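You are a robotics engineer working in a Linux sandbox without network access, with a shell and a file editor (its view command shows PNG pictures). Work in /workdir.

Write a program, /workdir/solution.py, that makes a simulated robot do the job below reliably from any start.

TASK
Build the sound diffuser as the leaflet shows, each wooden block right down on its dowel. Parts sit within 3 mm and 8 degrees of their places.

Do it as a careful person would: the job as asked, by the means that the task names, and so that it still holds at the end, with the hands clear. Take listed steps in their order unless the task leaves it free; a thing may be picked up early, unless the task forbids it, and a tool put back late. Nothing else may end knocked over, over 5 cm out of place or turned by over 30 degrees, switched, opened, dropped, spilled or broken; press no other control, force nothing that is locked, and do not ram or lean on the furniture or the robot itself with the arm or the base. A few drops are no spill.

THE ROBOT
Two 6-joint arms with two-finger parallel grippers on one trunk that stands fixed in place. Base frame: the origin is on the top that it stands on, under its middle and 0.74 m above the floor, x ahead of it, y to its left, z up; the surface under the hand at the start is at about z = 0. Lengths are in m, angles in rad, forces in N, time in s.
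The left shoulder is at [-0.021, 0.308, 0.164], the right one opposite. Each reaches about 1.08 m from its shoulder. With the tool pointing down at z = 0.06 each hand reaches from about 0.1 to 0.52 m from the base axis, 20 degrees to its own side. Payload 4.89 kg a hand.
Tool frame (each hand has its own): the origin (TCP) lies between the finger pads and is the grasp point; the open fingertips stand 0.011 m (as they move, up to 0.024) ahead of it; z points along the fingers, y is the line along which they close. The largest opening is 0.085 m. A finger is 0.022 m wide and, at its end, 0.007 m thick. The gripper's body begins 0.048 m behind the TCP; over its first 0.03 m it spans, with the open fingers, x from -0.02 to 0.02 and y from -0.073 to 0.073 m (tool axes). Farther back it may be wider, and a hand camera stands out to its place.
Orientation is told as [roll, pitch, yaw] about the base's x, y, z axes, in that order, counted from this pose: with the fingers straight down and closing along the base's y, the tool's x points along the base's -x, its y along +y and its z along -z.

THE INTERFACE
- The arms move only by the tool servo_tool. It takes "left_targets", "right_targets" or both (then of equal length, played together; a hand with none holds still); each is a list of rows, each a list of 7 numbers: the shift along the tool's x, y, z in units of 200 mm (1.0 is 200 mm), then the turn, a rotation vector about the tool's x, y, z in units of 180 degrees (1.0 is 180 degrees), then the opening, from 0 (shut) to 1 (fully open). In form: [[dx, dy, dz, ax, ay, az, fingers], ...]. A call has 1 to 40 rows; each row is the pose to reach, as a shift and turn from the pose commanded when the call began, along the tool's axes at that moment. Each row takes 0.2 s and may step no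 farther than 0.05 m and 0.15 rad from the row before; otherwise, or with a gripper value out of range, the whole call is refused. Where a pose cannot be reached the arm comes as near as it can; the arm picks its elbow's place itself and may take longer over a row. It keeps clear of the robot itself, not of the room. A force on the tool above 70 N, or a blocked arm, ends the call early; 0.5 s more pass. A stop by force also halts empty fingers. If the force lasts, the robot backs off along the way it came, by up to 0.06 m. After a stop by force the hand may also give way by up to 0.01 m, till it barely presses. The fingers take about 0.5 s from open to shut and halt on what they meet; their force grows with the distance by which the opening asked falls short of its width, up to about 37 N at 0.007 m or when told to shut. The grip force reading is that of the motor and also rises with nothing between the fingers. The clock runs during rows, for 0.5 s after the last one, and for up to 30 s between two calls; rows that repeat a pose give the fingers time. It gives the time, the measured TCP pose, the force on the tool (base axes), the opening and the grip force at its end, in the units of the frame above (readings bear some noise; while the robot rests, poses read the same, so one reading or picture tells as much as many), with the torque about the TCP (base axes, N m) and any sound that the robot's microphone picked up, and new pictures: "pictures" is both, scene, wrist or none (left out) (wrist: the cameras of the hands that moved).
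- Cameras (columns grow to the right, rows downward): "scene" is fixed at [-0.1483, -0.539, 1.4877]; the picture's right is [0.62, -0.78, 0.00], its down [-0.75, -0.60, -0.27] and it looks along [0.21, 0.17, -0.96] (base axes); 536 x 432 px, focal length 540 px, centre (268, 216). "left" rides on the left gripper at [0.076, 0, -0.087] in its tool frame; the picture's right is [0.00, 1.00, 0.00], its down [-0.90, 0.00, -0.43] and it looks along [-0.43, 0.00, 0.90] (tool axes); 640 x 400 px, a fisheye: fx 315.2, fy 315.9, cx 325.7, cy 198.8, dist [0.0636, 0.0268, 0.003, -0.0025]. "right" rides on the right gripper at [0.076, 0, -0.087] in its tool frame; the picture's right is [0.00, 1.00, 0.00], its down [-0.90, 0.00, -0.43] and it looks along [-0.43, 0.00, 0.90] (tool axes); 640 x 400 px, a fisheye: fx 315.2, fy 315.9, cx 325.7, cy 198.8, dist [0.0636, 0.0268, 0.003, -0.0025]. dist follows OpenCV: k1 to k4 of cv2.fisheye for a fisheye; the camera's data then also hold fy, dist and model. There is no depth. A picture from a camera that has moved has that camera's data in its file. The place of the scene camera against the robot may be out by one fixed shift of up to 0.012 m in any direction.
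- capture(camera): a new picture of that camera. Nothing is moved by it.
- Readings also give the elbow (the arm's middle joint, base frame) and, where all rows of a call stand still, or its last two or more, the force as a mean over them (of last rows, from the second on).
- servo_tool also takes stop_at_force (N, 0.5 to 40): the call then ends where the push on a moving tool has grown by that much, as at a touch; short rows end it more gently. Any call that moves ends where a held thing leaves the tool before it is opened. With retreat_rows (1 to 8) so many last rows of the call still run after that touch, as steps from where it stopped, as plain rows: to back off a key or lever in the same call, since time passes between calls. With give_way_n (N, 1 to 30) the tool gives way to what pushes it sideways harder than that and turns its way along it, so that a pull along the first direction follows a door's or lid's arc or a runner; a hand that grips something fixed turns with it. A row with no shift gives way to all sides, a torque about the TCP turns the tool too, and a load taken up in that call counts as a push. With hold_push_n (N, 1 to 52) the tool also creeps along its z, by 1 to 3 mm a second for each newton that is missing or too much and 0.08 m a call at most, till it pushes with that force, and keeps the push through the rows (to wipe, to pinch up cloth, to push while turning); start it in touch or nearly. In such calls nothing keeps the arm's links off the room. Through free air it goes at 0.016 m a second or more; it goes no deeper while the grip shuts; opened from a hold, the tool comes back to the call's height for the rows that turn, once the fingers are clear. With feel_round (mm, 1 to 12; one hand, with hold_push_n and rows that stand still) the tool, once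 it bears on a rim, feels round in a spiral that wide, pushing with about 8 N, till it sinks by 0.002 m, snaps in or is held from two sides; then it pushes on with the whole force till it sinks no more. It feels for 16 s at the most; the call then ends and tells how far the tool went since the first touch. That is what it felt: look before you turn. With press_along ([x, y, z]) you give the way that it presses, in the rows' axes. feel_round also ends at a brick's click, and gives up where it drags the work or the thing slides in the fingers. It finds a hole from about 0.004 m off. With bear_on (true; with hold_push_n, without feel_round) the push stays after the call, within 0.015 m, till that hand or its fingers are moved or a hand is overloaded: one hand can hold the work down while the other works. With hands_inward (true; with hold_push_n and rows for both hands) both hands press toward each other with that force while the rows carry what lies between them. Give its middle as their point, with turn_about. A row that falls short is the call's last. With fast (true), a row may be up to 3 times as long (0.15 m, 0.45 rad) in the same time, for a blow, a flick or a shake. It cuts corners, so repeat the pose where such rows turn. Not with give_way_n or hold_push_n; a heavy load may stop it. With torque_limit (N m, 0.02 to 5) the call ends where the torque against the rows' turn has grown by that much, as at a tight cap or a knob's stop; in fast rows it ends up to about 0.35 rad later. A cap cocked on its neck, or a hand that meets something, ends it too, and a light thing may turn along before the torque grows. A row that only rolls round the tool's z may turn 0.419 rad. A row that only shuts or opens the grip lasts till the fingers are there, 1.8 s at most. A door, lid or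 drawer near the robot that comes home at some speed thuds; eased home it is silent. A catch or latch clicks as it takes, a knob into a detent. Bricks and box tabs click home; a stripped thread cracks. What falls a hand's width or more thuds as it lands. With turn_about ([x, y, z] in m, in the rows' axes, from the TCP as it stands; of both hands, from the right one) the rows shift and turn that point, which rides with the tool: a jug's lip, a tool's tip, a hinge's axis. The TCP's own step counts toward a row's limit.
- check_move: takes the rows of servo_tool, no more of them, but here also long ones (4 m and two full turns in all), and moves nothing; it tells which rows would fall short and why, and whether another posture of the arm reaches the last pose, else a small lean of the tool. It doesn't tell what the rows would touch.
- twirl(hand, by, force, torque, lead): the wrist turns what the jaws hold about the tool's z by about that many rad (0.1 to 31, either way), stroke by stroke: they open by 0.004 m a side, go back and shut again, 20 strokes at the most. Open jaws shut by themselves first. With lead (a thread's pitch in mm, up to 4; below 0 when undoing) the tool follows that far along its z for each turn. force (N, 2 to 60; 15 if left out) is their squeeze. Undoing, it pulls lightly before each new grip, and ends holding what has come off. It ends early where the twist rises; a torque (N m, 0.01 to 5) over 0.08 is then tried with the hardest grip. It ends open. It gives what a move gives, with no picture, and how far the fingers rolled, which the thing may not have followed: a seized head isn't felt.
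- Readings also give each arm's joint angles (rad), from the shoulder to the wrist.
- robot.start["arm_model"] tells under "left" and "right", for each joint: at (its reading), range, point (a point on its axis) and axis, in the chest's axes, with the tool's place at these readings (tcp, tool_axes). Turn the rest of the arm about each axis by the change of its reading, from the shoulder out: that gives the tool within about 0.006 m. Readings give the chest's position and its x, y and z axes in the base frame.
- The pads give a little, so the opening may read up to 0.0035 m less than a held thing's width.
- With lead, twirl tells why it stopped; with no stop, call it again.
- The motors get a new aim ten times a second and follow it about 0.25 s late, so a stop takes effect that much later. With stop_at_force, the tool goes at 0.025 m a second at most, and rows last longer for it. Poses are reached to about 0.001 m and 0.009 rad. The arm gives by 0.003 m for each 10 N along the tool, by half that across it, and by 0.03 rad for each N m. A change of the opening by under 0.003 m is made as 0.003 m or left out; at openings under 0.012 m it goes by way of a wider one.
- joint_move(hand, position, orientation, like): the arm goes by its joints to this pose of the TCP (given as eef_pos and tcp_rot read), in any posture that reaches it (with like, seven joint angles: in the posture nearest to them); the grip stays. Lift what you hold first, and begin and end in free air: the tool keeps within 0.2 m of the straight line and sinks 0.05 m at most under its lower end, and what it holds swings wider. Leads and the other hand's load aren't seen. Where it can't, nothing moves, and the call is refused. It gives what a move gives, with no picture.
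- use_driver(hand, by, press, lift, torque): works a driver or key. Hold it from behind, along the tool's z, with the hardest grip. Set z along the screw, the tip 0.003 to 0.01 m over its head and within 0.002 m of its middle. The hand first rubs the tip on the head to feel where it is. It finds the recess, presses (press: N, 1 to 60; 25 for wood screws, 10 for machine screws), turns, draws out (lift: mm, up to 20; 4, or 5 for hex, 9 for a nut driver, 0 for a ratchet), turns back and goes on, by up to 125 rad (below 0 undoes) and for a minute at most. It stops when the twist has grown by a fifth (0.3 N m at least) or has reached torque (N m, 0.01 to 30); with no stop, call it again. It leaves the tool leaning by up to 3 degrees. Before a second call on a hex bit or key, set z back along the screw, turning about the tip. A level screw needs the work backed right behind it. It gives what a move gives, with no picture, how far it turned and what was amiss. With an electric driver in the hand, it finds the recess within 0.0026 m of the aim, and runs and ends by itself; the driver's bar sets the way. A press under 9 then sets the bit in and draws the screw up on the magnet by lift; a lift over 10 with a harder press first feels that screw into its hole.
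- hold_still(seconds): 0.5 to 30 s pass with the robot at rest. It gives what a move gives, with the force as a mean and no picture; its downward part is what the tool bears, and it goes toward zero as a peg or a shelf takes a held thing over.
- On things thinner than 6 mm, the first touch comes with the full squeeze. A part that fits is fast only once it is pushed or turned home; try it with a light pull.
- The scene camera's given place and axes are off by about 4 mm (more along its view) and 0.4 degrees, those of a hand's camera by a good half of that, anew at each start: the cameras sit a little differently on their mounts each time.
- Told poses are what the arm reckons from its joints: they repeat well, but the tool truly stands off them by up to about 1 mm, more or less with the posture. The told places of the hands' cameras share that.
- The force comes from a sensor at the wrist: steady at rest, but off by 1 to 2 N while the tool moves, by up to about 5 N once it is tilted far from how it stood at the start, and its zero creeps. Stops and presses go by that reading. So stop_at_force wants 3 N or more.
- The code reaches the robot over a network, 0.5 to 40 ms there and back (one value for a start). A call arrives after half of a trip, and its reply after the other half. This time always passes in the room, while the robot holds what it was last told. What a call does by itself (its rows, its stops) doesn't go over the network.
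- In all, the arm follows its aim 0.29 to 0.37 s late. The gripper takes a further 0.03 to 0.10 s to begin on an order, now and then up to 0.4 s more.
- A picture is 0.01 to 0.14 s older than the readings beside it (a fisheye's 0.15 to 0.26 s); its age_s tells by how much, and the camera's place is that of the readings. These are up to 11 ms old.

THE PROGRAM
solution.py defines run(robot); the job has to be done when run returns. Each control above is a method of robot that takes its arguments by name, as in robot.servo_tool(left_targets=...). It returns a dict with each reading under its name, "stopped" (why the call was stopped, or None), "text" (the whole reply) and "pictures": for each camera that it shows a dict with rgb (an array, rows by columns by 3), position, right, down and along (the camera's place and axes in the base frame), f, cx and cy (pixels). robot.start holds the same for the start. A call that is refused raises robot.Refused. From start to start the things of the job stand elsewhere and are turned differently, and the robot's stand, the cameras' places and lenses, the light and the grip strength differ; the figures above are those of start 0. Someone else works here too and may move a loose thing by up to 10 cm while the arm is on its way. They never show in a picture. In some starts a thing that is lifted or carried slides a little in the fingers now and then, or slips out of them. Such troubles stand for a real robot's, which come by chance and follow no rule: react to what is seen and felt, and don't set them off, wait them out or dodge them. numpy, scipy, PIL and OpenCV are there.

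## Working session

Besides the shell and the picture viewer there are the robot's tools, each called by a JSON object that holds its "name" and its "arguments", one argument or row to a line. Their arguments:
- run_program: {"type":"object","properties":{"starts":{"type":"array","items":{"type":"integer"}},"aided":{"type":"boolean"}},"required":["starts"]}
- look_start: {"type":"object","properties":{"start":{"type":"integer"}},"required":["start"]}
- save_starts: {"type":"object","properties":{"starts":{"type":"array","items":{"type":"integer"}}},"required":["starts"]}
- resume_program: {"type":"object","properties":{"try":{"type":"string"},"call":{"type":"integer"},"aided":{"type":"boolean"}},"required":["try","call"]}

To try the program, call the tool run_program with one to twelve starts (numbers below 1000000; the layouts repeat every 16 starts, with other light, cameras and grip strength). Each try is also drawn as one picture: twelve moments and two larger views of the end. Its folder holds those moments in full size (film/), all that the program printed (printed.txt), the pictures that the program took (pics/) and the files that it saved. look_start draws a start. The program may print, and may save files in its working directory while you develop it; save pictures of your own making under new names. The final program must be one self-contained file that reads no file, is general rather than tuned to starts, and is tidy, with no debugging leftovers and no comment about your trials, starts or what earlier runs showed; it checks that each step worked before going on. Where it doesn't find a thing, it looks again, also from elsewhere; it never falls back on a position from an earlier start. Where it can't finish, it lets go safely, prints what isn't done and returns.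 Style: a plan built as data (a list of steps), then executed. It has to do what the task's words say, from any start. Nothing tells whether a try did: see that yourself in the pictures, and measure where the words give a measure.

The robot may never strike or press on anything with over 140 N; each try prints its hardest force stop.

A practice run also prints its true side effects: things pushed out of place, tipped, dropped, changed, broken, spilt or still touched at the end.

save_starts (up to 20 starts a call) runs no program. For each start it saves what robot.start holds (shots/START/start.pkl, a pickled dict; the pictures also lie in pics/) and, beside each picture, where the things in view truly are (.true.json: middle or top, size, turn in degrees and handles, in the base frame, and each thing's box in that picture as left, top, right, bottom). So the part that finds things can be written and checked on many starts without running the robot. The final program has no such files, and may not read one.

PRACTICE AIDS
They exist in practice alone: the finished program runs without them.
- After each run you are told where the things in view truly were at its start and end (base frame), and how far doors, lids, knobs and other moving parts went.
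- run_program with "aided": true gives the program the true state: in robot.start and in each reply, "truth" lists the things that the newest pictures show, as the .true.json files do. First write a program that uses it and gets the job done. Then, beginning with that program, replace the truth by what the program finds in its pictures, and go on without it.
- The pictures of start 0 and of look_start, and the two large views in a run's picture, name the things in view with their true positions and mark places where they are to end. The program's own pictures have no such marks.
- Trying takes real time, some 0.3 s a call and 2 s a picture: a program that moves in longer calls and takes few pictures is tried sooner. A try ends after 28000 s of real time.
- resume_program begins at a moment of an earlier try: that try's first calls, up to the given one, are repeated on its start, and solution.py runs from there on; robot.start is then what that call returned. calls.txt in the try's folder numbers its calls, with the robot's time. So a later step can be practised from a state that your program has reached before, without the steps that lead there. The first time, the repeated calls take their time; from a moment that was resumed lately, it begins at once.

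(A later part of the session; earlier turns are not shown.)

{"name": "look_start", "arguments": {
  "start": 14
}}

```text
clock: 0.0
left_eef_pos: [0.4705, 0.4167, 0.311]
left_tcp_rot: [-0.002, 0.0, -0.001]
left_contact_force: [0.0, 0.0, 0.0]
left_moment: [0.0, 0.0, 0.0]
left_grip_width: 0.0853
left_gripper_force: 0.1
left_joint angles: [-0.326, -0.246, 0.0, 1.876, 1.63, 1.569, -0.326]
left_elbow: [-0.0359, 0.38, 0.5761]
right_eef_pos: [0.5584, -0.0523, 0.2819]
right_tcp_rot: [0.002, 0.0, 0.0]
right_contact_force: [0.0, 0.0, 0.0]
right_moment: [0.0, 0.0, 0.0]
right_grip_width: 0.0853
right_gripper_force: 0.1
right_joint angles: [0.417, 0.276, 0.0, 1.421, 1.698, 1.571, 0.417]
right_elbow: [0.1629, -0.367, 0.5729]
chest position: [-0.0001, 0.0001, 0.1639]
chest axes: [[1.0, -0.0002, 0.0], [0.0002, 1.0, 0.0], [0.0, 0.0, 1.0]]
pictures: runs/002_start14/pics/000_scene.png, runs/002_start14/pics/000_right.png, runs/002_start14/pics/000_left.png
```

View /workdir/runs/002_start14/pics/000_scene.png

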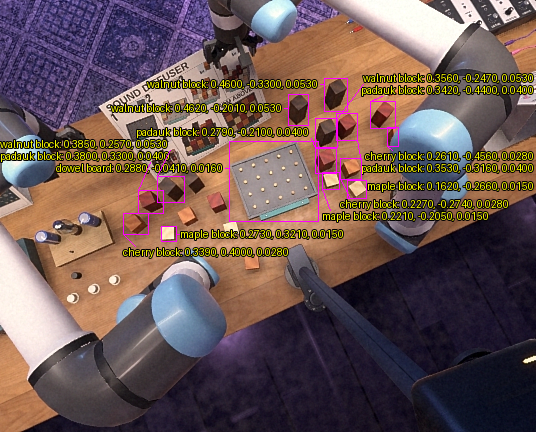

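View /workdir/runs/002_start14/pics/000_right.png

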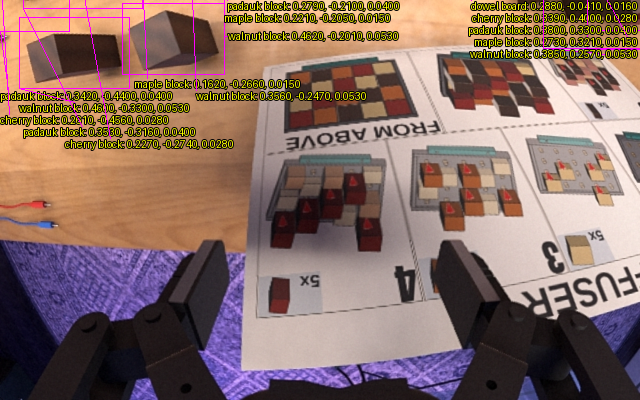

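```bash
cd /workdir; python3 -c "
import json,pickle,numpy as np
import matplotlib
" ; pip list 2>/dev/null; which gcc g++ cc
```

```text
Traceback (most recent call last):
  File "<string>", line 3, in <module>
    import matplotlib
ModuleNotFoundError: No module named 'matplotlib'
which: no gcc in (/usr/local/sbin:/usr/local/bin:/usr/sbin:/usr/bin:/sbin:/bin)
which: no g++ in (/usr/local/sbin:/usr/local/bin:/usr/sbin:/usr/bin:/sbin:/bin)
which: no cc in (/usr/local/sbin:/usr/local/bin:/usr/sbin:/usr/bin:/sbin:/bin)
```

```bash
cd /workdir
python3 -c "
import json,pickle,numpy as np
for s in range(16):
    T={}
    for c in ['scene','left','right']:
        for t in json.load(open(f'shots/{s}/pics/000_{c}.true.json'))['things']:
            T[(t['name'],tuple(t['centre']))]=t
    B=[t for t in T.values() if t['name']!='dowel board']
    b=[t for t in T.values() if t['name']=='dowel board'][0]
    P=np.array([t['centre'][:2] for t in B])
    dr=np.linalg.norm(P-[0.06,-0.42],axis=1); dl=np.linalg.norm(P-[0.06,0.42],axis=1)
    D=np.linalg.norm(P[:,None]-P[None],axis=2)+np.eye(len(P))
    o=np.argsort(dr)[:3]
    print(s,b['centre'][:2],'minD %.3f'%D.min(),'x',P[:,0].min(),P[:,0].max(),'y',P[:,1].min(),P[:,1].max(),[(B[i]['name'][:3],tuple(P[i].tolist()),round(float(dr[i]),3),round(float(dl[i]),2)) for i in o], 'minL %.3f'%dl.min())
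"
```

```text
0 [0.297, -0.32] minD 0.071 x 0.103 0.421 y -0.75 0.133 [('map', (0.219, -0.489), 0.173, 0.92), ('che', (0.189, -0.58), 0.206, 1.01), ('pad', (0.331, -0.498), 0.282, 0.96)] minL 0.377
1 [0.265, -0.077] minD 0.077 x 0.047 0.448 y -0.586 0.343 [('che', (0.053, -0.301), 0.119, 0.72), ('map', (0.164, -0.319), 0.145, 0.75), ('map', (0.111, -0.245), 0.182, 0.67)] minL 0.224
2 [0.256, -0.305] minD 0.074 x 0.118 0.482 y -0.764 0.107 [('che', (0.118, -0.54), 0.133, 0.96), ('map', (0.206, -0.509), 0.171, 0.94), ('pad', (0.28, -0.471), 0.226, 0.92)] minL 0.343
3 [0.268, -0.4] minD 0.076 x 0.042 0.432 y -0.878 0.026 [('map', (0.109, -0.532), 0.122, 0.95), ('pad', (0.245, -0.604), 0.261, 1.04), ('che', (0.178, -0.663), 0.27, 1.09)] minL 0.432
4 [0.32, -0.325] minD 0.068 x 0.053 0.487 y -0.792 0.12 [('che', (0.152, -0.592), 0.195, 1.02), ('pad', (0.252, -0.493), 0.205, 0.93), ('map', (0.249, -0.561), 0.236, 1.0)] minL 0.345
5 [0.305, -0.428] minD 0.057 x 0.087 0.482 y -0.837 0.031 [('che', (0.123, -0.583), 0.175, 1.0), ('map', (0.214, -0.604), 0.24, 1.04), ('pad', (0.296, -0.618), 0.308, 1.06)] minL 0.471
6 [0.254, -0.063] minD 0.071 x 0.113 0.464 y -0.548 0.352 [('che', (0.152, -0.326), 0.132, 0.75), ('map', (0.199, -0.431), 0.139, 0.86), ('map', (0.165, -0.251), 0.199, 0.68)] minL 0.154
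7 [0.3, -0.198] minD 0.083 x 0.113 0.471 y -0.667 0.176 [('map', (0.205, -0.371), 0.153, 0.8), ('che', (0.201, -0.485), 0.155, 0.92), ('pad', (0.317, -0.451), 0.259, 0.91)] minL 0.250
8 [0.297, -0.42] minD 0.065 x 0.112 0.47 y -0.845 -0.036 [('map', (0.149, -0.583), 0.186, 1.01), ('pad', (0.297, -0.605), 0.301, 1.05), ('map', (0.259, -0.168), 0.321, 0.62)] minL 0.498
9 [0.312, -0.323] minD 0.079 x 0.07 0.399 y -0.757 0.122 [('map', (0.16, -0.507), 0.133, 0.93), ('map', (0.07, -0.613), 0.193, 1.03), ('che', (0.163, -0.603), 0.21, 1.03)] minL 0.348
10 [0.286, -0.512] minD 0.079 x 0.056 0.461 y -0.958 -0.161 [('map', (0.127, -0.26), 0.173, 0.68), ('map', (0.157, -0.161), 0.277, 0.59), ('map', (0.149, -0.683), 0.278, 1.11)] minL 0.589
11 [0.294, -0.325] minD 0.065 x 0.109 0.466 y -0.744 0.134 [('map', (0.196, -0.525), 0.172, 0.95), ('che', (0.186, -0.597), 0.217, 1.02), ('che', (0.109, -0.639), 0.224, 1.06)] minL 0.361
12 [0.195, -0.218] minD 0.061 x 0.114 0.444 y -0.699 0.172 [('che', (0.218, -0.484), 0.17, 0.92), ('map', (0.216, -0.572), 0.218, 1.0), ('map', (0.297, -0.447), 0.239, 0.9)] minL 0.261
13 [0.318, -0.399] minD 0.068 x 0.107 0.493 y -0.882 0.01 [('map', (0.153, -0.563), 0.171, 0.99), ('map', (0.13, -0.684), 0.273, 1.11), ('pad', (0.292, -0.603), 0.295, 1.05)] minL 0.497
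14 [0.288, -0.041] minD 0.058 x 0.15 0.462 y -0.456 0.4 [('map', (0.162, -0.266), 0.185, 0.69), ('che', (0.261, -0.456), 0.204, 0.9), ('che', (0.227, -0.274), 0.222, 0.71)] minL 0.167
15 [0.297, -0.42] minD 0.072 x 0.102 0.428 y -0.878 -0.049 [('che', (0.116, -0.607), 0.195, 1.03), ('map', (0.217, -0.603), 0.241, 1.03), ('pad', (0.286, -0.57), 0.271, 1.02)] minL 0.487
```

```bash
cd /workdir; cat > solution.py <<'E'
import numpy as np, pickle
from scipy.spatial.transform import Rotation as Rot
R0=np.diag([-1.,1,-1])
def rpy(r): return Rot.from_euler('xyz',r).as_matrix()@R0
class A:
    def __init__(s,robot,h):
        s.r=robot;s.h=h;s.p=np.array(robot.start[h+'_eef_pos']);s.R=rpy(robot.start[h+'_tcp_rot']);s.g=1.0
    def rows(s,p,R,g=None):
        g=s.g if g is None else g
        d=s.R.T@(np.array(p)-s.p); w=Rot.from_matrix(s.R.T@R).as_rotvec()
        n=int(max(1,np.ceil(np.linalg.norm(d)/0.045),np.ceil(np.linalg.norm(w)/0.14)))
        return [list(d*k/n/0.2)+list(w*k/n/np.pi)+[g] for k in range(1,n+1)]
    def go(s,p,R,g=None,**k):
        rows=s.rows(p,R,g)
        r=s.r.servo_tool(**{s.h+'_targets':rows+[rows[-1]]*2},**k)
        s.p=np.array(p,float);s.R=R; s.g=rows[-1][-1]
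        print(s.h,np.round(p,4),r[s.h+'_eef_pos'],r[s.h+'_tcp_rot'],r[s.h+'_joint angles'],r['stopped'])
        return r
def run(robot):
    L=A(robot,'left');Rr=A(robot,'right')
    log=[]
    r=L.go([0.45,0.15,0.35],rpy([0,0,0]))
    print(r['text']); print({k:type(v) for k,v in r.items()})
    c=robot.check_move(right_targets=[Rr.rows([0.35,-0.7,0.3],R0)[-1],Rr.rows([0.33,-0.32,0.3],R0)[-1],Rr.rows([0.25,-0.42,0.05],R0)[-1],Rr.rows([0.2,-0.42,0.05],R0)[-1],Rr.rows([0.15,-0.42,0.05],R0)[-1]])
    print(c)
    log.append(Rr.go([0.3,-0.7,0.3],R0,pictures='wrist'))
    log.append(Rr.go([0.33,-0.32,0.3],R0,pictures='both'))
    log.append(Rr.go([0.30,-0.32,0.16],R0,pictures='wrist'))
    log.append(Rr.go([0.36,-0.38,0.2],rpy([0,-0.5,0]),pictures='wrist'))
    log.append(Rr.go([0.30,-0.32,0.2],R0))
    log.append(Rr.go([0.30,-0.32,0.1],R0,g=0.47,pictures='wrist'))
    log.append(Rr.go([0.30,-0.32,0.2],R0,g=0))
    c=robot.capture(camera='right'); print(c.keys(), c.get('text'))
    log.append(c)
    pickle.dump(log,open('log.pkl','wb'))
E
```

```text
(no output)
```

{"name": "run_program", "arguments": {
  "starts": [0],
  "aided": true
}}

```text
start 0: the program ran to its end; ended at 17 s after 10 calls; force stops 0; side effects: none; picture: runs/003_start0/film.png
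truly, at the start (base frame, m): dowel board middle [0.297, -0.32, 0.016], turned -90.0 degrees; padauk block middle [0.365, -0.75, 0.04], turned -115.0 degrees; maple block middle [0.275, -0.697, 0.015], turned 2.0 degrees; walnut block middle [0.419, -0.678, 0.053], turned -107.0 degrees; cherry block middle [0.188, -0.74, 0.028], turned 96.0 degrees; padauk block middle [0.299, -0.585, 0.04], turned -106.0 degrees; cherry block middle [0.189, -0.58, 0.028], turned -79.0 degrees; walnut block middle [0.397, -0.595, 0.053], turned -77.0 degrees; cherry block middle [0.308, 0.133, 0.028], turned 60.0 degrees; padauk block middle [0.331, -0.498, 0.04], turned -69.0 degrees; maple block middle [0.219, -0.489, 0.015], turned 132.0 degrees; walnut block middle [0.407, -0.525, 0.053], turned -95.0 degrees; maple block middle [0.103, 0.045, 0.015], turned 19.0 degrees; padauk block middle [0.303, 0.04, 0.04], turned 31.0 degrees; maple block middle [0.225, 0.006, 0.015], turned -66.0 degrees; walnut block middle [0.421, -0.065, 0.053], turned -95.0 degrees
truly, at the end (base frame, m): dowel board middle [0.297, -0.32, 0.016], turned -90.0 degrees; padauk block middle [0.365, -0.75, 0.04], turned -115.0 degrees; maple block middle [0.275, -0.697, 0.015], turned 2.0 degrees; walnut block middle [0.419, -0.678, 0.053], turned -107.0 degrees; cherry block middle [0.188, -0.74, 0.028], turned 96.0 degrees; padauk block middle [0.299, -0.585, 0.04], turned -106.0 degrees; cherry block middle [0.189, -0.58, 0.028], turned -79.0 degrees; walnut block middle [0.397, -0.595, 0.053], turned -77.0 degrees; cherry block middle [0.308, 0.133, 0.028], turned 60.0 degrees; padauk block middle [0.331, -0.498, 0.04], turned -69.0 degrees; maple block middle [0.219, -0.489, 0.015], turned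 132.0 degrees; walnut block middle [0.407, -0.525, 0.053], turned -95.0 degrees; maple block middle [0.103, 0.045, 0.015], turned 19.0 degrees; padauk block middle [0.303, 0.04, 0.04], turned 31.0 degrees; maple block middle [0.225, 0.006, 0.015], turned -66.0 degrees; walnut block middle [0.421, -0.065, 0.053], turned -95.0 degrees
, {'name': 'padauk block', 'centre': [0.299, -0.585, 0.04], 'size': [0.04, 0.04, 0.08], 'yaw': -106.0, 'tilt': 0, 'foot_top_z': [0.0, 0.08]}, {'name': 'cherry block', 'centre': [0.189, -0.58, 0.028], 'size': [0.04, 0.04, 0.055], 'yaw': -79.0, 'tilt': 0, 'foot_top_z': [0.0, 0.055]}, {'name': 'walnut block', 'centre': [0.397, -0.595, 0.053], 'size': [0.04, 0.04, 0.105], 'yaw': -77.0, 'tilt': 0, 'foot_top_z': [0.0, 0.105]}, {'name': 'cherry block', 'centre': [0.308, 0.133, 0.028], 'size': [0.04, 0.04, 0.055], 'yaw': 60.0, 'tilt': 0, 'foot_top_z': [0.0, 0.055]}, {'name': 'padauk block', 'centre': [0.331, -0.498, 0.04], 'size': [0.04, 0.04, 0.08], 'yaw': -69.0, 'tilt': 0, 'foot_top_z': [0.0, 0.08]}, {'name': 'maple block', 'centre': [0.219, -0.489, 0.015], 'size': [0.04, 0.04, 0.03], 'yaw': 132.0, 'tilt': 0, 'foot_top_z': [0.0, 0.03]}, {'name': 'walnut block', 'centre': [0.407, -0.525, 0.053], 'size': [0.04, 0.04, 0.105], 'yaw': -95.0, 'tilt': 0, 'foot_top_z': [0.0, 0.105]}, {'name': 'maple block', 'centre': [0.103, 0.045, 0.015], 'size': [0.04, 0.04, 0.03], 'yaw': 19.0, 'tilt': 0, 'foot_top_z': [0.0, 0.03]}, {'name': 'padauk block', 'centre': [0.303, 0.04, 0.04], 'size': [0.04, 0.04, 0.08], 'yaw': 31.0, 'tilt': 0, 'foot_top_z': [0.0, 0.08]}, {'name': 'maple block', 'centre': [0.225, 0.006, 0.015], 'size': [0.04, 0.04, 0.03], 'yaw': -66.0, 'tilt': 0, 'foot_top_z': [0.0, 0.03]}, {'name': 'walnut block', 'centre': [0.421, -0.065, 0.053], 'size': [0.04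, 0.04, 0.105], 'yaw': -95.0, 'tilt': 0, 'foot_top_z': [0.0, 0.105]}], 'pictures': {}}
right [ 0.3 -0.7  0.3] [0.3001, -0.6998, 0.3001] [0.0, 0.0, 0.0] [-1.234, -0.356, 0.0, 1.979, 1.623, 1.571, -1.234] None
right [ 0.33 -0.32  0.3 ] [0.3299, -0.32, 0.2997] [0.0, 0.0, 0.0] [-0.129, -0.59, 0.0, 2.098, 1.508, 1.571, -0.129] None
right [ 0.3  -0.32  0.16] [0.3003, -0.32, 0.1601] [0.0, 0.0, 0.0] [-0.147, -0.646, 0.0, 2.478, 1.833, 1.571, -0.147] None
right [ 0.36 -0.38  0.2 ] [0.3605, -0.3796, 0.1996] [-0.004, -0.501, 0.003] [-0.571, -0.96, 0.0, 2.627, 2.101, 1.311, -0.515] None
right [ 0.3  -0.32  0.2 ] [0.3, -0.3207, 0.2006] [-0.003, -0.002, 0.0] [-0.147, -0.677, 0.0, 2.384, 1.71, 1.574, -0.145] None
right [ 0.3  -0.32  0.1 ] [0.3004, -0.3202, 0.1] [-0.003, -0.004, 0.0] [-0.143, -0.553, 0.0, 2.613, 2.061, 1.574, -0.143] None
right [ 0.3  -0.32  0.2 ] [0.3002, -0.3201, 0.1999] [-0.003, -0.004, 0.0] [-0.143, -0.675, 0.0, 2.384, 1.712, 1.574, -0.143] None
dict_keys(['stopped', 'text', 'taken', 'truth', 'pictures']) taken
```

```bash
cd /workdir; ls runs/003_start0 runs/003_start0/pics; cut -c1-900 runs/003_start0/printed.txt | head -40; cat runs/003_start0/calls.txt | cut -c1-200
```

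```text
runs/003_start0:
calls.txt
film
film.png
log.pkl
pics
printed.txt
solution.py

runs/003_start0/pics:
000_left.json
000_left.png
000_right.json
000_right.png
000_scene.json
000_scene.png
003_right.json
003_right.png
004_right.json
004_right.png
004_scene.json
004_scene.png
005_right.json
005_right.png
006_right.json
006_right.png
009_right.json
009_right.png
011_right.json
011_right.png
left [0.45 0.15 0.35] [0.4499, 0.1497, 0.3496] [0.0, 0.0, 0.0] [0.319, -0.087, 0.0, 1.648, 1.56, 1.571, 0.319] None
clock: 2.5
left_eef_pos: [0.4499, 0.1497, 0.3496]
left_tcp_rot: [0.0, 0.0, 0.0]
left_contact_force: [-0.1, -0.1, -0.3]
left_mean force: [-0.2, 0.77, -0.15]
left_moment: [0.0, -0.04, 0.0]
left_grip_width: 0.0852
left_gripper_force: 0.2
left_joint angles: [0.319, -0.087, 0.0, 1.648, 1.56, 1.571, 0.319]
left_elbow: [0.022, 0.4252, 0.587]
right_eef_pos: [0.207, -0.9188, 0.3082]
right_tcp_rot: [0.0, 0.0, 0.0]
right_contact_force: [-0.1, 0.2, -0.2]
right_mean force: [-0.03, -0.06, -0.17]
right_moment: [-0.04, -0.01, 0.01]
right_grip_width: 0.0852
right_gripper_force: 0.0
right_joint angles: [-1.545, 0.03, 0.0, 1.641, 1.67, 1.571, -1.545]
right_elbow: [0.0669, -0.4321, 0.589]
left joints allow a turn about the tool's z of: [3.316, -2.618]
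chest position: [-0.0, 0.0, 0.1641]
chest axes: [[1.0, 0.0, 0.0], [0.0, 1.0, 0.0], [0.0, 0.0, 1.0]]
{'stopped': <class 'NoneType'>, 'text': <class 'str'>, 'clock': <class 'float'>, 'left_eef_pos': <class 'list'>, 'left_tcp_rot': <class 'list'>, 'left_contact_force': <class 'list'>, 'left_mean force': <class 'list'>, 'left_moment': <class 'list'>, 'left_grip_width': <class 'float'>, 'left_gripper_force': <class 'float'>, 'left_joint angles': <class 'list'>, 'left_elbow': <class 'list'>, 'right_eef_pos': <class 'list'>, 'right_tcp_rot': <class 'list'>, 'right_contact_force': <class 'list'>, 'right_mean force': <class 'list'>, 'right_moment': <class 'list'>, 'right_grip_width': <class 'float'>, 'right_gripper_force': <class 'float'>, 'right_joint angles': <class 'list'>, 'right_elbow': <class 'list'>, "left joints allow a turn about the tool's z of": <class 'list'>, 'chest position': <class 'list'>, 'chest axes': <class 'list'>, 'truth': <class 'list'>, 'pictures': <class 'dict'>}
{'stopped': None, 'text': "right hand would fall short: row 3, 4, 5 (row 3: the arm would meet the robot's body; short by 0.042 m and 0.0 rad; no clear posture reaches the last pose from here)", 'right hand would fall short': "row 3, 4, 5 (row 3: the arm would meet the robot's body; short by 0.042 m and 0.0 rad; no clear posture reaches the last pose from here)", 'truth': [{'name': 'dowel board', 'centre': [0.297, -0.32, 0.016], 'size': [0.227, 0.201, 0.032], 'yaw': -90.0, 'tilt': 0, 'foot_top_z': [0.0, 0.032]}, {'name': 'padauk block', 'centre': [0.365, -0.75, 0.04], 'size': [0.04, 0.04, 0.08], 'yaw': -115.0, 'tilt': 0, 'foot_top_z': [0.0, 0.08]}, {'name': 'maple block', 'centre': [0.275, -0.697, 0.015], 'size': [0.04, 0.04, 0.03], 'yaw': 2.0, 'tilt': 0, 'foot_top_z': [0.0, 0.03]}, {'name': 'walnut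 block', 'centre': [0.419, -0.678, 0.053], 'size': [0.04, 0.04, 0.105], 'yaw': -107.0, 'ti
right [ 0.3 -0.7  0.3] [0.3001, -0.6998, 0.3001] [0.0, 0.0, 0.0] [-1.234, -0.356, 0.0, 1.979, 1.623, 1.571, -1.234] None
right [ 0.33 -0.32  0.3 ] [0.3299, -0.32, 0.2997] [0.0, 0.0, 0.0] [-0.129, -0.59, 0.0, 2.098, 1.508, 1.571, -0.129] None
right [ 0.3  -0.32  0.16] [0.3003, -0.32, 0.1601] [0.0, 0.0, 0.0] [-0.147, -0.646, 0.0, 2.478, 1.833, 1.571, -0.147] None
right [ 0.36 -0.38  0.2 ] [0.3605, -0.3796, 0.1996] [-0.004, -0.501, 0.003] [-0.571, -0.96, 0.0, 2.627, 2.101, 1.311, -0.515] None
right [ 0.3  -0.32  0.2 ] [0.3, -0.3207, 0.2006] [-0.003, -0.002, 0.0] [-0.147, -0.677, 0.0, 2.384, 1.71, 1.574, -0.145] None
right [ 0.3  -0.32  0.1 ] [0.3004, -0.3202, 0.1] [-0.003, -0.004, 0.0] [-0.143, -0.553, 0.0, 2.613, 2.061, 1.574, -0.143] None
right [ 0.3  -0.32  0.2 ] [0.3002, -0.3201, 0.1999] [-0.003, -0.004, 0.0] [-0.143, -0.675, 0.0, 2.384, 1.712, 1.574, -0.143] None
dict_keys(['stopped', 'text', 'taken', 'truth', 'pictures']) taken
1 2.5 s servo_tool
2 2.5 s check_move
3 4.8 s servo_tool
4 7.7 s servo_tool
5 9.6 s servo_tool
6 11.5 s servo_tool
7 13.4 s servo_tool
8 15.1 s servo_tool
9 16.8 s servo_tool
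10 16.8 s capture
```

```bash
cd /workdir; cat > mont.py <<'E'
import sys
from PIL import Image, ImageDraw
def mont(files,out,cols=2,scale=1.0):
    ims=[Image.open(f).convert('RGB') for f in files]
    ims=[i.resize((int(i.width*scale),int(i.height*scale)),Image.LANCZOS) for i in ims]
    w=max(i.width for i in ims);h=max(i.height for i in ims)
    W=Image.new('RGB',(w*cols,h*((len(ims)+cols-1)//cols)))
    for k,i in enumerate(ims):
        ImageDraw.Draw(i).text((3,3),files[k].split('/')[-1],fill=(0,255,0))
        W.paste(i,((k%cols)*w,(k//cols)*h))
    W.save(out)
if __name__=='__main__':
    mont(sys.argv[4:],sys.argv[1],int(sys.argv[2]),float(sys.argv[3]))
E
P=runs/003_start0/pics; python3 mont.py v/a.png 2 1.4 $P/004_right.png $P/005_right.png $P/006_right.png $P/009_right.png
```

```text
(no output)
```

View /workdir/v/a.png

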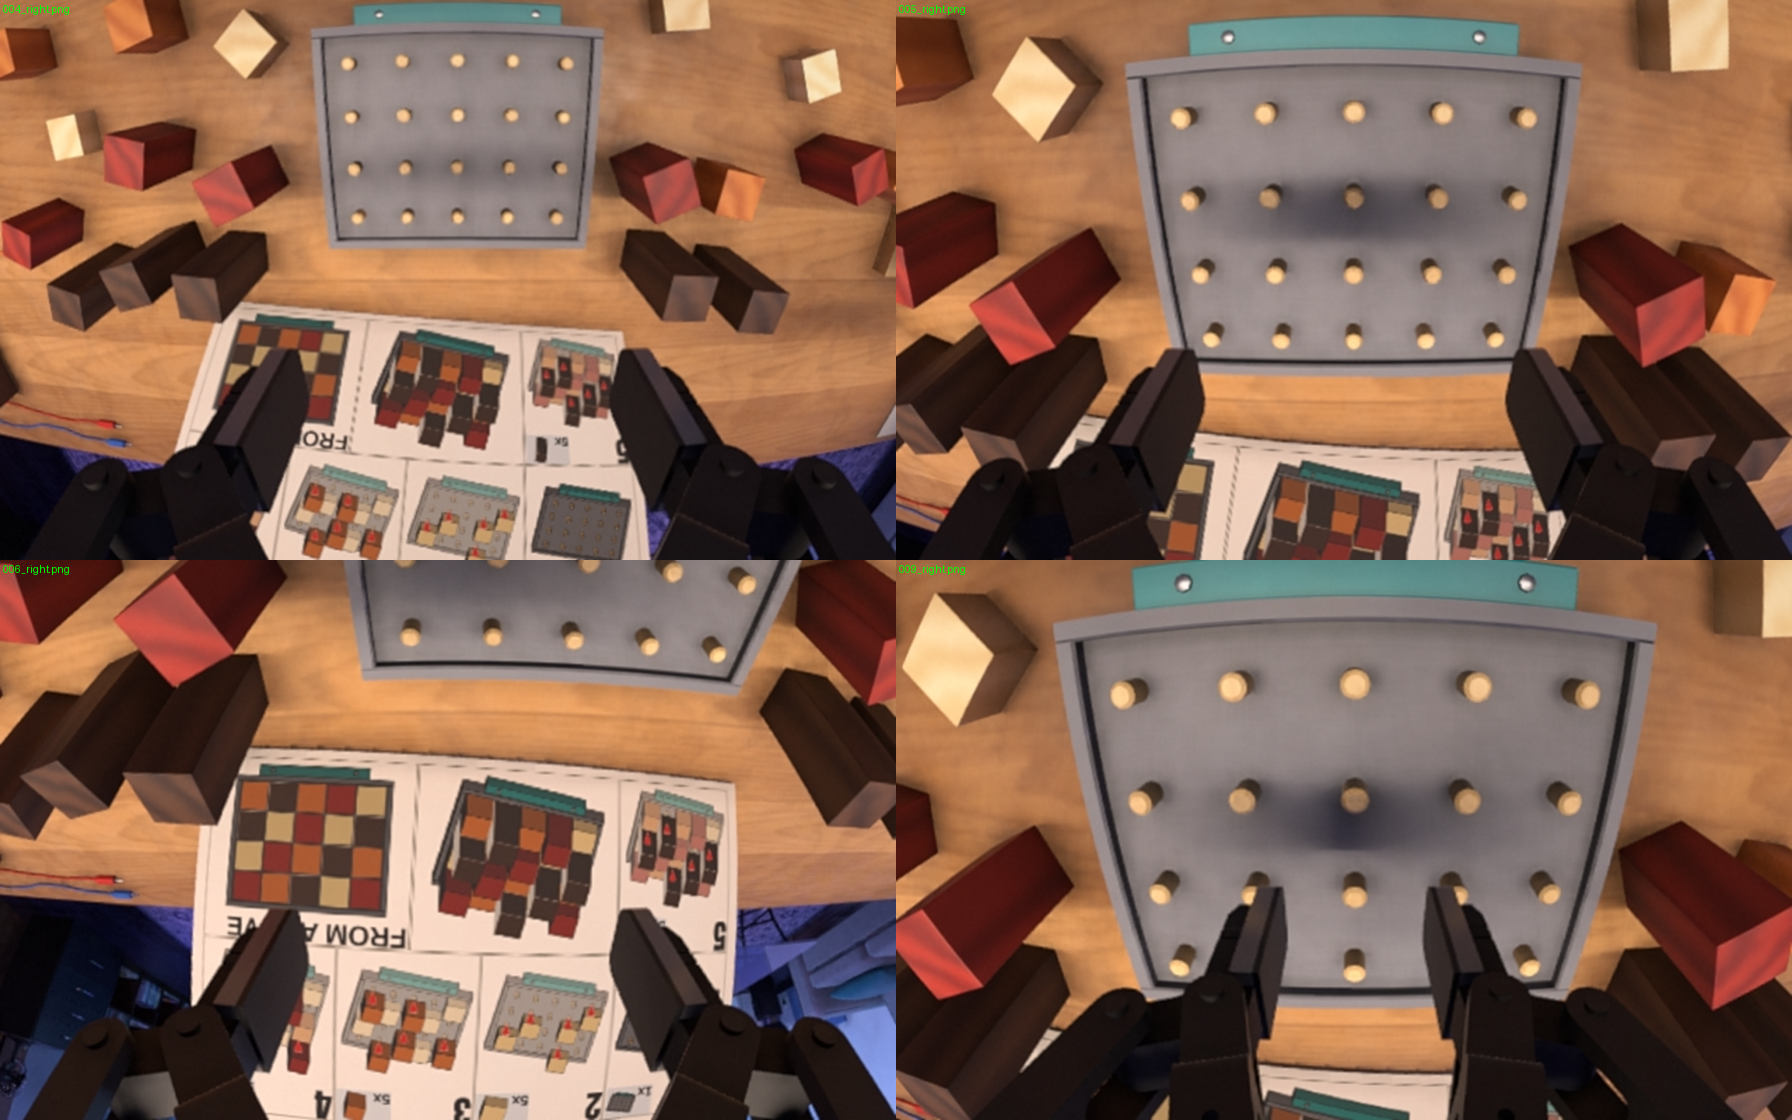

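```bash
cd /workdir; cat > cam.py <<'E'
import numpy as np, cv2, json
from PIL import Image
class Cam:
    def __init__(s,d):
        s.p=np.array(d['position'],float)
        M=np.array([d['right'],d['down'],d['along']],float).T
        u,_,vt=np.linalg.svd(M); s.R=u@vt
        s.f=np.array([d['f'],d.get('fy',d['f'])]); s.c=np.array([d['cx'],d['cy']]); s.k=np.array(d['dist']) if 'dist' in d else None
        s.rgb=d.get('rgb')
    def proj(s,P):
        q=(np.asarray(P,float)-s.p)@s.R
        if s.k is None: return q[...,:2]/q[...,2:]*s.f+s.c
        r=np.hypot(q[...,0],q[...,1])+1e-12; t=np.arctan2(r,q[...,2]); t2=t*t
        d=t*(1+t2*(s.k[0]+t2*(s.k[1]+t2*(s.k[2]+t2*s.k[3]))))
        return q[...,:2]*(d/r)[...,None]*s.f+s.c
    def ray(s,uv):
        m=(np.asarray(uv,float)-s.c)/s.f
        if s.k is None: q=np.concatenate([m,np.ones_like(m[...,:1])],-1); return (q/np.linalg.norm(q,axis=-1,keepdims=True))@s.R.T
        d=np.linalg.norm(m,axis=-1)+1e-12; t=d.copy()
        for _ in range(12):
            t2=t*t; t=d/(1+t2*(s.k[0]+t2*(s.k[1]+t2*(s.k[2]+t2*s.k[3]))))
        q=np.concatenate([m*(np.sin(t)/d)[...,None],np.cos(t)[...,None]],-1)
        return q@s.R.T
    def onz(s,uv,z):
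        r=s.ray(uv); return s.p+r*((z-s.p[2])/r[...,2:])
def load(path):
    d=json.load(open(path+'.json')); d['rgb']=np.array(Image.open(path+'.png').convert('RGB')); return Cam(d)
def tri(cams,uvs):
    A=np.zeros((3,3));b=np.zeros(3)
    for c,uv in zip(cams,uvs):
        r=c.ray(uv);M=np.eye(3)-np.outer(r,r);A+=M;b+=M@c.p
    return np.linalg.solve(A,b)
def ortho(c,z,x0,x1,y0,y1,res):
    X,Y=np.meshgrid(np.arange(x0,x1,res),np.arange(y0,y1,res),indexing='ij')
    uv=c.proj(np.stack([X,Y,np.full_like(X,z)],-1)).astype(np.float32)
    return cv2.remap(c.rgb,uv[...,0],uv[...,1],cv2.INTER_CUBIC)
E
python3 -c "
from cam import *
P='runs/003_start0/pics/'
c=load(P+'009_right')
im=Image.fromarray(c.rgb).crop((100,0,420,200)).resize((1600,1000),Image.BICUBIC); im.save('v/a.png')
"
```

```text
(no output)
```

View /workdir/v/a.png

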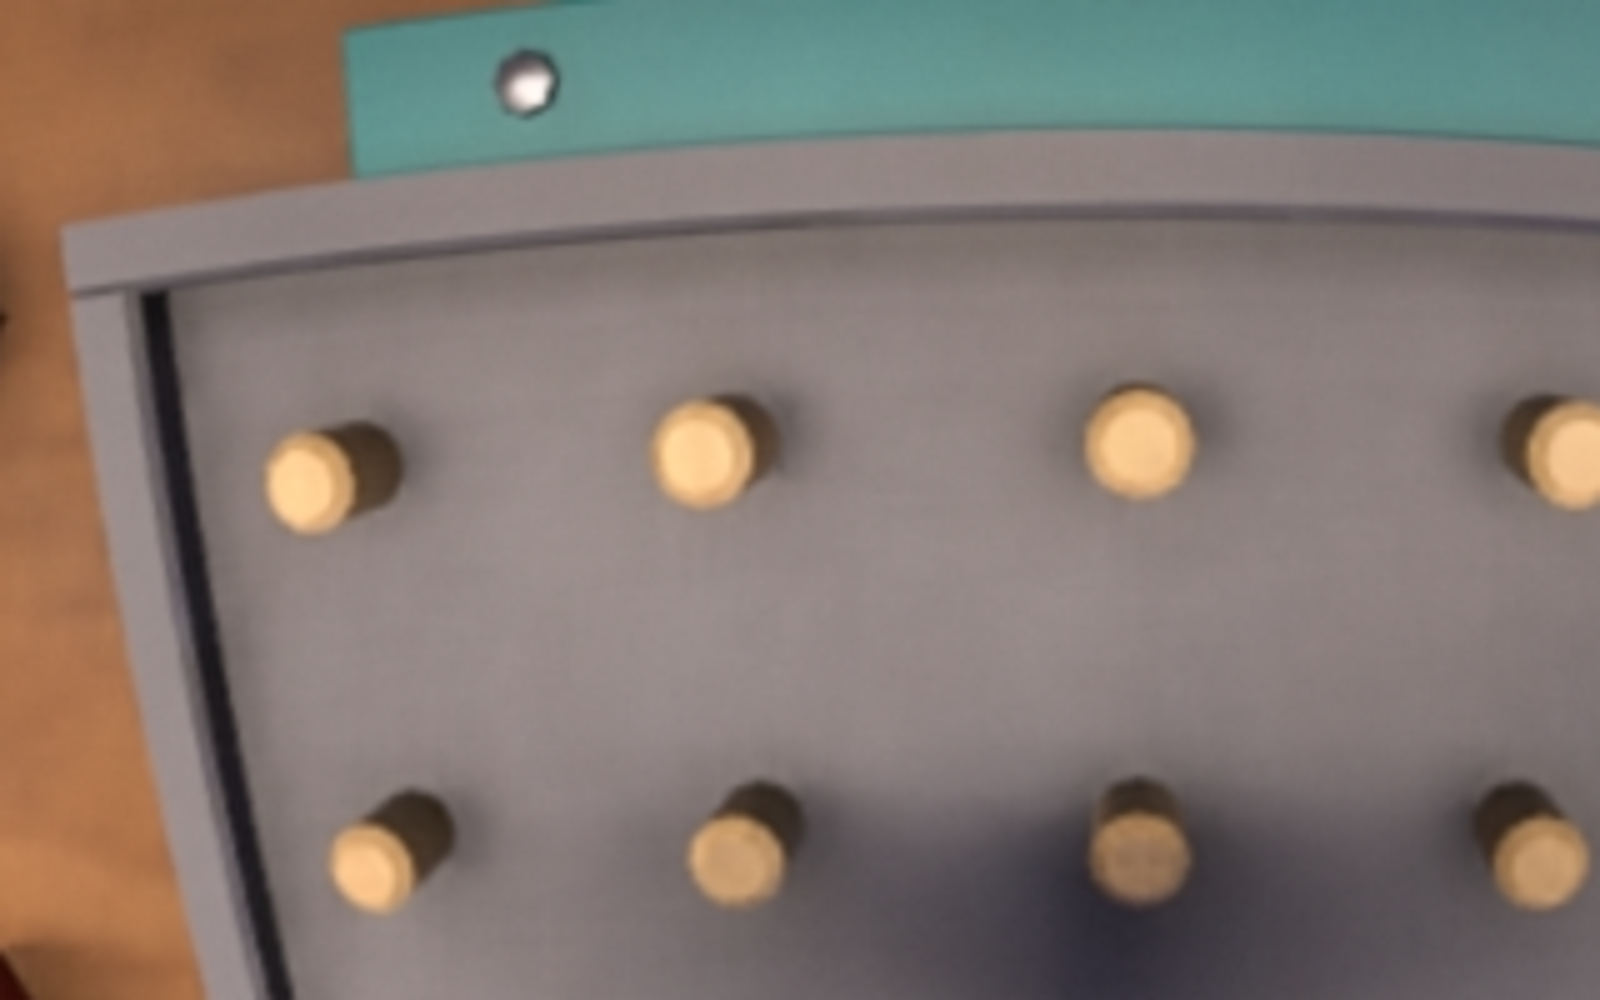

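```bash
cd /workdir; cat > m1.py <<'E'
from cam import *
from scipy import ndimage as ni
from scipy.optimize import least_squares
np.set_printoptions(precision=4,suppress=True,linewidth=150)
P='runs/003_start0/pics/'
cams=[load(P+n) for n in ['004_right','005_right','006_right','009_right','011_right']]
obs={}
for ci,c in enumerate(cams):
    im=c.rgb.astype(float); y=im[...,0]-im[...,2]
    for i in range(4):
        for j in range(5):
            p=np.array([0.306+(i-1.5)*0.0425,-0.32+(j-2)*0.0425,0.031])
            uv=c.proj(p)
            if not(15<uv[0]<625 and 15<uv[1]<385): continue
            r=int(0.013/np.linalg.norm(p-c.p)*315)
            u,v=uv.round().astype(int)
            w=(y*im[...,0])[max(v-r,0):v+r+1,u-r:u+r+1]
            if w.max()<60*150: continue
            m=w>0.5*w.max(); l,n=ni.label(m); m=l==l.flat[np.argmax(w)]
            if m[0].any() or m[-1].any() or m[:,0].any() or m[:,-1].any(): continue
            cy,cx=ni.center_of_mass(m)
            obs.setdefault((i,j),[]).append((ci,np.array([u-r+cx,max(v-r,0)+cy]),2*np.sqrt(m.sum()/np.pi)*np.linalg.norm(p-c.p)/315))
for k,o in obs.items():
    if len(o)>2: 
        X=tri([cams[a[0]] for a in o],[a[1] for a in o])
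        print(k,len(o),X,np.array([np.linalg.norm(cams[a[0]].proj(X)-a[1]) for a in o]).round(1),np.mean([a[2] for a in o]).round(4))
E
python3 m1.py
```

```text
(0, 0) 4 [ 0.2396 -0.4037  0.0345] [0.2 0.1 0.3 0.5] 0.01
(0, 1) 4 [ 0.2397 -0.3618  0.034 ] [0.  0.3 0.2 0.3] 0.0098
(0, 2) 4 [ 0.2397 -0.3196  0.0343] [0.  0.2 0.3 0.3] 0.0099
(0, 3) 4 [ 0.2396 -0.2777  0.0353] [0.1 0.1 0.2 0.3] 0.0098
(0, 4) 4 [ 0.2396 -0.2357  0.0356] [0.1 0.1 0.2 0.1] 0.0096
(1, 0) 4 [ 0.2815 -0.4036  0.0349] [0.3 0.3 0.2 0.4] 0.0093
(1, 1) 4 [ 0.2816 -0.3619  0.034 ] [0.4 0.2 0.3 0.2] 0.0094
(1, 2) 4 [ 0.2821 -0.3196  0.032 ] [0.3 0.7 0.5 0.3] 0.009
(1, 3) 4 [ 0.2817 -0.2772  0.0341] [0.2 0.3 0.3 0.6] 0.0091
(1, 4) 4 [ 0.2817 -0.2354  0.0347] [0.4 0.2 0.4 0.4] 0.0089
(2, 0) 4 [ 0.3238 -0.4039  0.0342] [0.2 0.1 0.2 0.2] 0.0091
(2, 1) 4 [ 0.3235 -0.3623  0.0346] [0.5 0.7 2.4 0.4] 0.0084
(2, 2) 4 [ 0.3235 -0.3198  0.035 ] [0.  0.1 0.5 0.3] 0.0088
(2, 3) 4 [ 0.3229 -0.2772  0.0358] [0.3 0.5 2.9 1.1] 0.0079
(2, 4) 5 [ 0.3231 -0.2355  0.0346] [0.7 0.8 2.8 1.2 0.5] 0.009
(3, 0) 5 [ 0.365  -0.4039  0.0345] [0.6 0.5 2.6 1.  0.2] 0.0091
(3, 1) 4 [ 0.3654 -0.362   0.0335] [0.5 0.9 2.3 0.4] 0.0091
(3, 2) 5 [ 0.3651 -0.3197  0.0344] [0.8 0.5 2.5 0.9 0.4] 0.009
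(3, 3) 4 [ 0.3655 -0.2777  0.0334] [0.5 1.1 2.6 0.6] 0.0092
(3, 4) 5 [ 0.3652 -0.2358  0.0344] [0.5 0.6 2.6 1.  0.2] 0.0092
```

```bash
cd /workdir
mkdir -p src; cat > src/arm0.py <<'E'
import numpy as np, pickle
from scipy.spatial.transform import Rotation as Rot
np.set_printoptions(precision=4,suppress=True,linewidth=170)
UP=np.array([0,0,1.])
DOWN=np.diag([-1.,1,-1])
def rot(v): return Rot.from_rotvec(v).as_matrix()
def rotvec(R): return Rot.from_matrix(R).as_rotvec()
def tool(yaw,tilt=0.): return rot([0,0,yaw])@DOWN@rot([0,tilt,0])
A2,A3,OFF,D5,D6=0.425,0.392,0.134,0.1,0.242
class Arm:
    def __init__(s,robot,h):
        s.r=robot;s.h=h;s.g=1.0
        m=robot.start['arm_model'][h]
        s.base=np.array(m['point'][0])+robot.start['chest position']
        s.M=np.diag([1.,-1 if h=='left' else 1,1])
        s.note(robot.start)
    def note(s,r):
        s.p=np.array(r[s.h+'_eef_pos']);s.R=Rot.from_euler('xyz',r[s.h+'_tcp_rot']).as_matrix()@DOWN
        s.last=r
    def ik(s,p,R):
        p=s.M@(p-s.base);R=s.M@R@s.M
        z=R[:,2];W=p-D6*z;d=np.hypot(*W[:2])
        if d<OFF: return None
        q1=np.arctan2(W[1],W[0])-np.arcsin(OFF/d)
        u=np.array([np.cos(q1),np.sin(q1),0]);n=np.cross(UP,u)
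        e=np.cross(z,n);e/=np.linalg.norm(e);a=np.arctan2(-e[2],e@u)
        V=W-D5*e;r,h=V@u,V[2]
        c=(r*r+h*h-A2**2-A3**2)/(2*A2*A3)
        if abs(c)>1: return None
        q3=np.arccos(c);q2=np.arctan2(r,h)-np.arctan2(A3*np.sin(q3),A2+A3*c)
        q5=np.arccos(z@n);q6=np.arctan2(R[:,0]@np.cross(e,z),-R[:,0]@e)
        return np.array([q1,q2,q3,q2+q3-a,q5,q6])
    def fk(s,q):
        u=np.array([np.cos(q[0]),np.sin(q[0]),0]);n=np.cross(UP,u)
        a=q[1]+q[2]-q[3];e=np.cos(a)*u-np.sin(a)*UP
        z=np.cross(n,e)*np.sin(q[4])+n*np.cos(q[4]);x=-e*np.cos(q[5])+np.cross(e,z)*np.sin(q[5])
        p=A2*(np.cos(q[1])*UP+np.sin(q[1])*u)+A3*(np.cos(q[1]+q[2])*UP+np.sin(q[1]+q[2])*u)+OFF*n+D5*e+D6*z
        return s.M@p+s.base,s.M@np.array([x,np.cross(z,x),z]).T@s.M
    def rows(s,poses,g=None):
        g=s.g if g is None else g
        return [list(s.R.T@(p-s.p)/0.2)+list(rotvec(s.R.T@R)/np.pi)+[g] for p,R in poses]
    def play(s,poses,g=None,**k):
        r=s.r.servo_tool(**{s.h+'_targets':s.rows(poses,g)},**k)
        if g is not None:s.g=g
        s.note(r); return r
    def line(s,p,R=None,g=None,step=0.04,rest=1,**k):
        R=s.R if R is None else R;p=np.array(p,float)
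        w=rotvec(s.R.T@R);n=int(max(1,np.ceil(np.linalg.norm(p-s.p)/step),np.ceil(np.linalg.norm(w)/0.13)))
        poses=[(s.p+(p-s.p)*t,s.R@rot(w*t)) for t in np.arange(1,n+1)/n]
        return s.play(poses+[poses[-1]]*rest,g,**k)
    def swing(s,p,R,g=None,**k):
        q0=s.ik(s.p,s.R);q1=s.ik(np.array(p,float),R)
        for n in range(1,200):
            poses=[s.fk(q0+(q1-q0)*t) for t in np.arange(n+1)/n]
            if all(np.linalg.norm(a[0]-b[0])<0.045 and np.linalg.norm(rotvec(a[1].T@b[1]))<0.135 for a,b in zip(poses,poses[1:])): break
        poses=poses[1:]
        while len(poses)>20:
            s.play(poses[:18],g);poses=poses[18:]
        return s.play(poses+[poses[-1]],g,**k)
    def show(s,tag=''):
        r=s.last;h=s.h
        print(tag,'t',r['clock'],'p',r[h+'_eef_pos'],r[h+'_tcp_rot'],'F',r[h+'_contact_force'],r.get(h+'_mean force'),'M',r[h+'_moment'],'w',r[h+'_grip_width'],r[h+'_gripper_force'],r['stopped'],[ (k,v) for k,v in r.items() if not k.startswith(('left_','right_','chest','truth','pictures','text','clock','stopped','arm_model')) and 'joints allow' not in k])
E
cat > src/e1.py <<'E'
def run(robot):
    L=Arm(robot,'left');R=Arm(robot,'right')
    print(R.ik(R.p,R.R),robot.start['right_joint angles'],L.ik(L.p,L.R),robot.start['left_joint angles'])
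    L.swing([0.45,0.15,0.35],tool(0))
    def pick(x,y,h,yaw):
        R.swing([x,y,0.25],tool(yaw),g=0.056/0.085);R.show('above')
        R.line([x,y,h+0.05],tool(yaw),pictures='wrist');R.show('hover')
        R.line([x,y,h+0.003],tool(yaw),step=0.02);R.show('down')
        R.line(R.p,g=0,rest=2,pictures='wrist');R.show('grip')
        R.line([x,y,0.25],tool(yaw),pictures='wrist');R.show('up')
    def place(i,j,h,dx=0,dy=0,yaw=0):
        x,y=0.305+(i-1.5)*0.042+dx,-0.32+(j-2)*0.042+dy
        R.swing([x,y,0.25],tool(yaw));R.show('over')
        R.line([x,y,0.045+h],tool(yaw),pictures='wrist');R.show('hover')
        R.line([x,y,0.038+h],tool(yaw));R.show('hover2')
        for k in range(14):
            R.line([x,y,R.p[2]-0.002],tool(yaw),rest=2);R.show('  push')
            if abs(R.last['right_contact_force'][2])>25: break
        R.line(R.p,g=0.052/0.085,rest=2,pictures='wrist');R.show('open')
        R.line([x,y,0.2],tool(yaw),pictures='wrist');R.show('up')
    pick(0.275,-0.697,0.03,np.radians(2))
    place(2,0,0.03)
    pick(0.188,-0.74,0.055,np.radians(6-90))
    place(2,2,0.055,dx=0.002)
    pick(0.365,-0.75,0.08,np.radians(-25))
    place(3,4,0.08,dy=0.003)
    pick(0.419,-0.678,0.105,np.radians(-17))
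    L.swing([0.42,-0.2,0.12+0.15],tool(-1.57))
    R.swing([0.33,-0.45,0.4],tool(np.pi/2,0.7),pictures='both');R.show('show')
    L.line([0.42,-0.3,0.27],tool(-1.57,0.9),pictures='both');L.show('look')
E
cat src/arm0.py src/e1.py > solution.py; python3 -c "
exec(open('src/arm0.py').read())
print(tool(0,0.5))"
```

```text
[[-0.8776  0.     -0.4794]
 [ 0.      1.      0.    ]
 [ 0.4794  0.     -0.8776]]
```

```bash
cd /workdir; python3 - <<'E'
s=open('src/e1.py').read()
s=s[:s.index("    L.swing([0.42,-0.2")]+"""    R.swing([0.35,-0.5,0.35],tool(0))
    R.swing([0.35,-0.38,0.36],tool(np.pi/2,-1.35),pictures='both');R.show('show')
    L.swing([0.35,-0.15,0.38],tool(-1.57,-1.0));L.line([0.35,-0.23,0.36],pictures='both');L.show('look')
"""
open('src/e1.py','w').write(s)
E
cat src/arm0.py src/e1.py > solution.py
```

```text
(no output)
```

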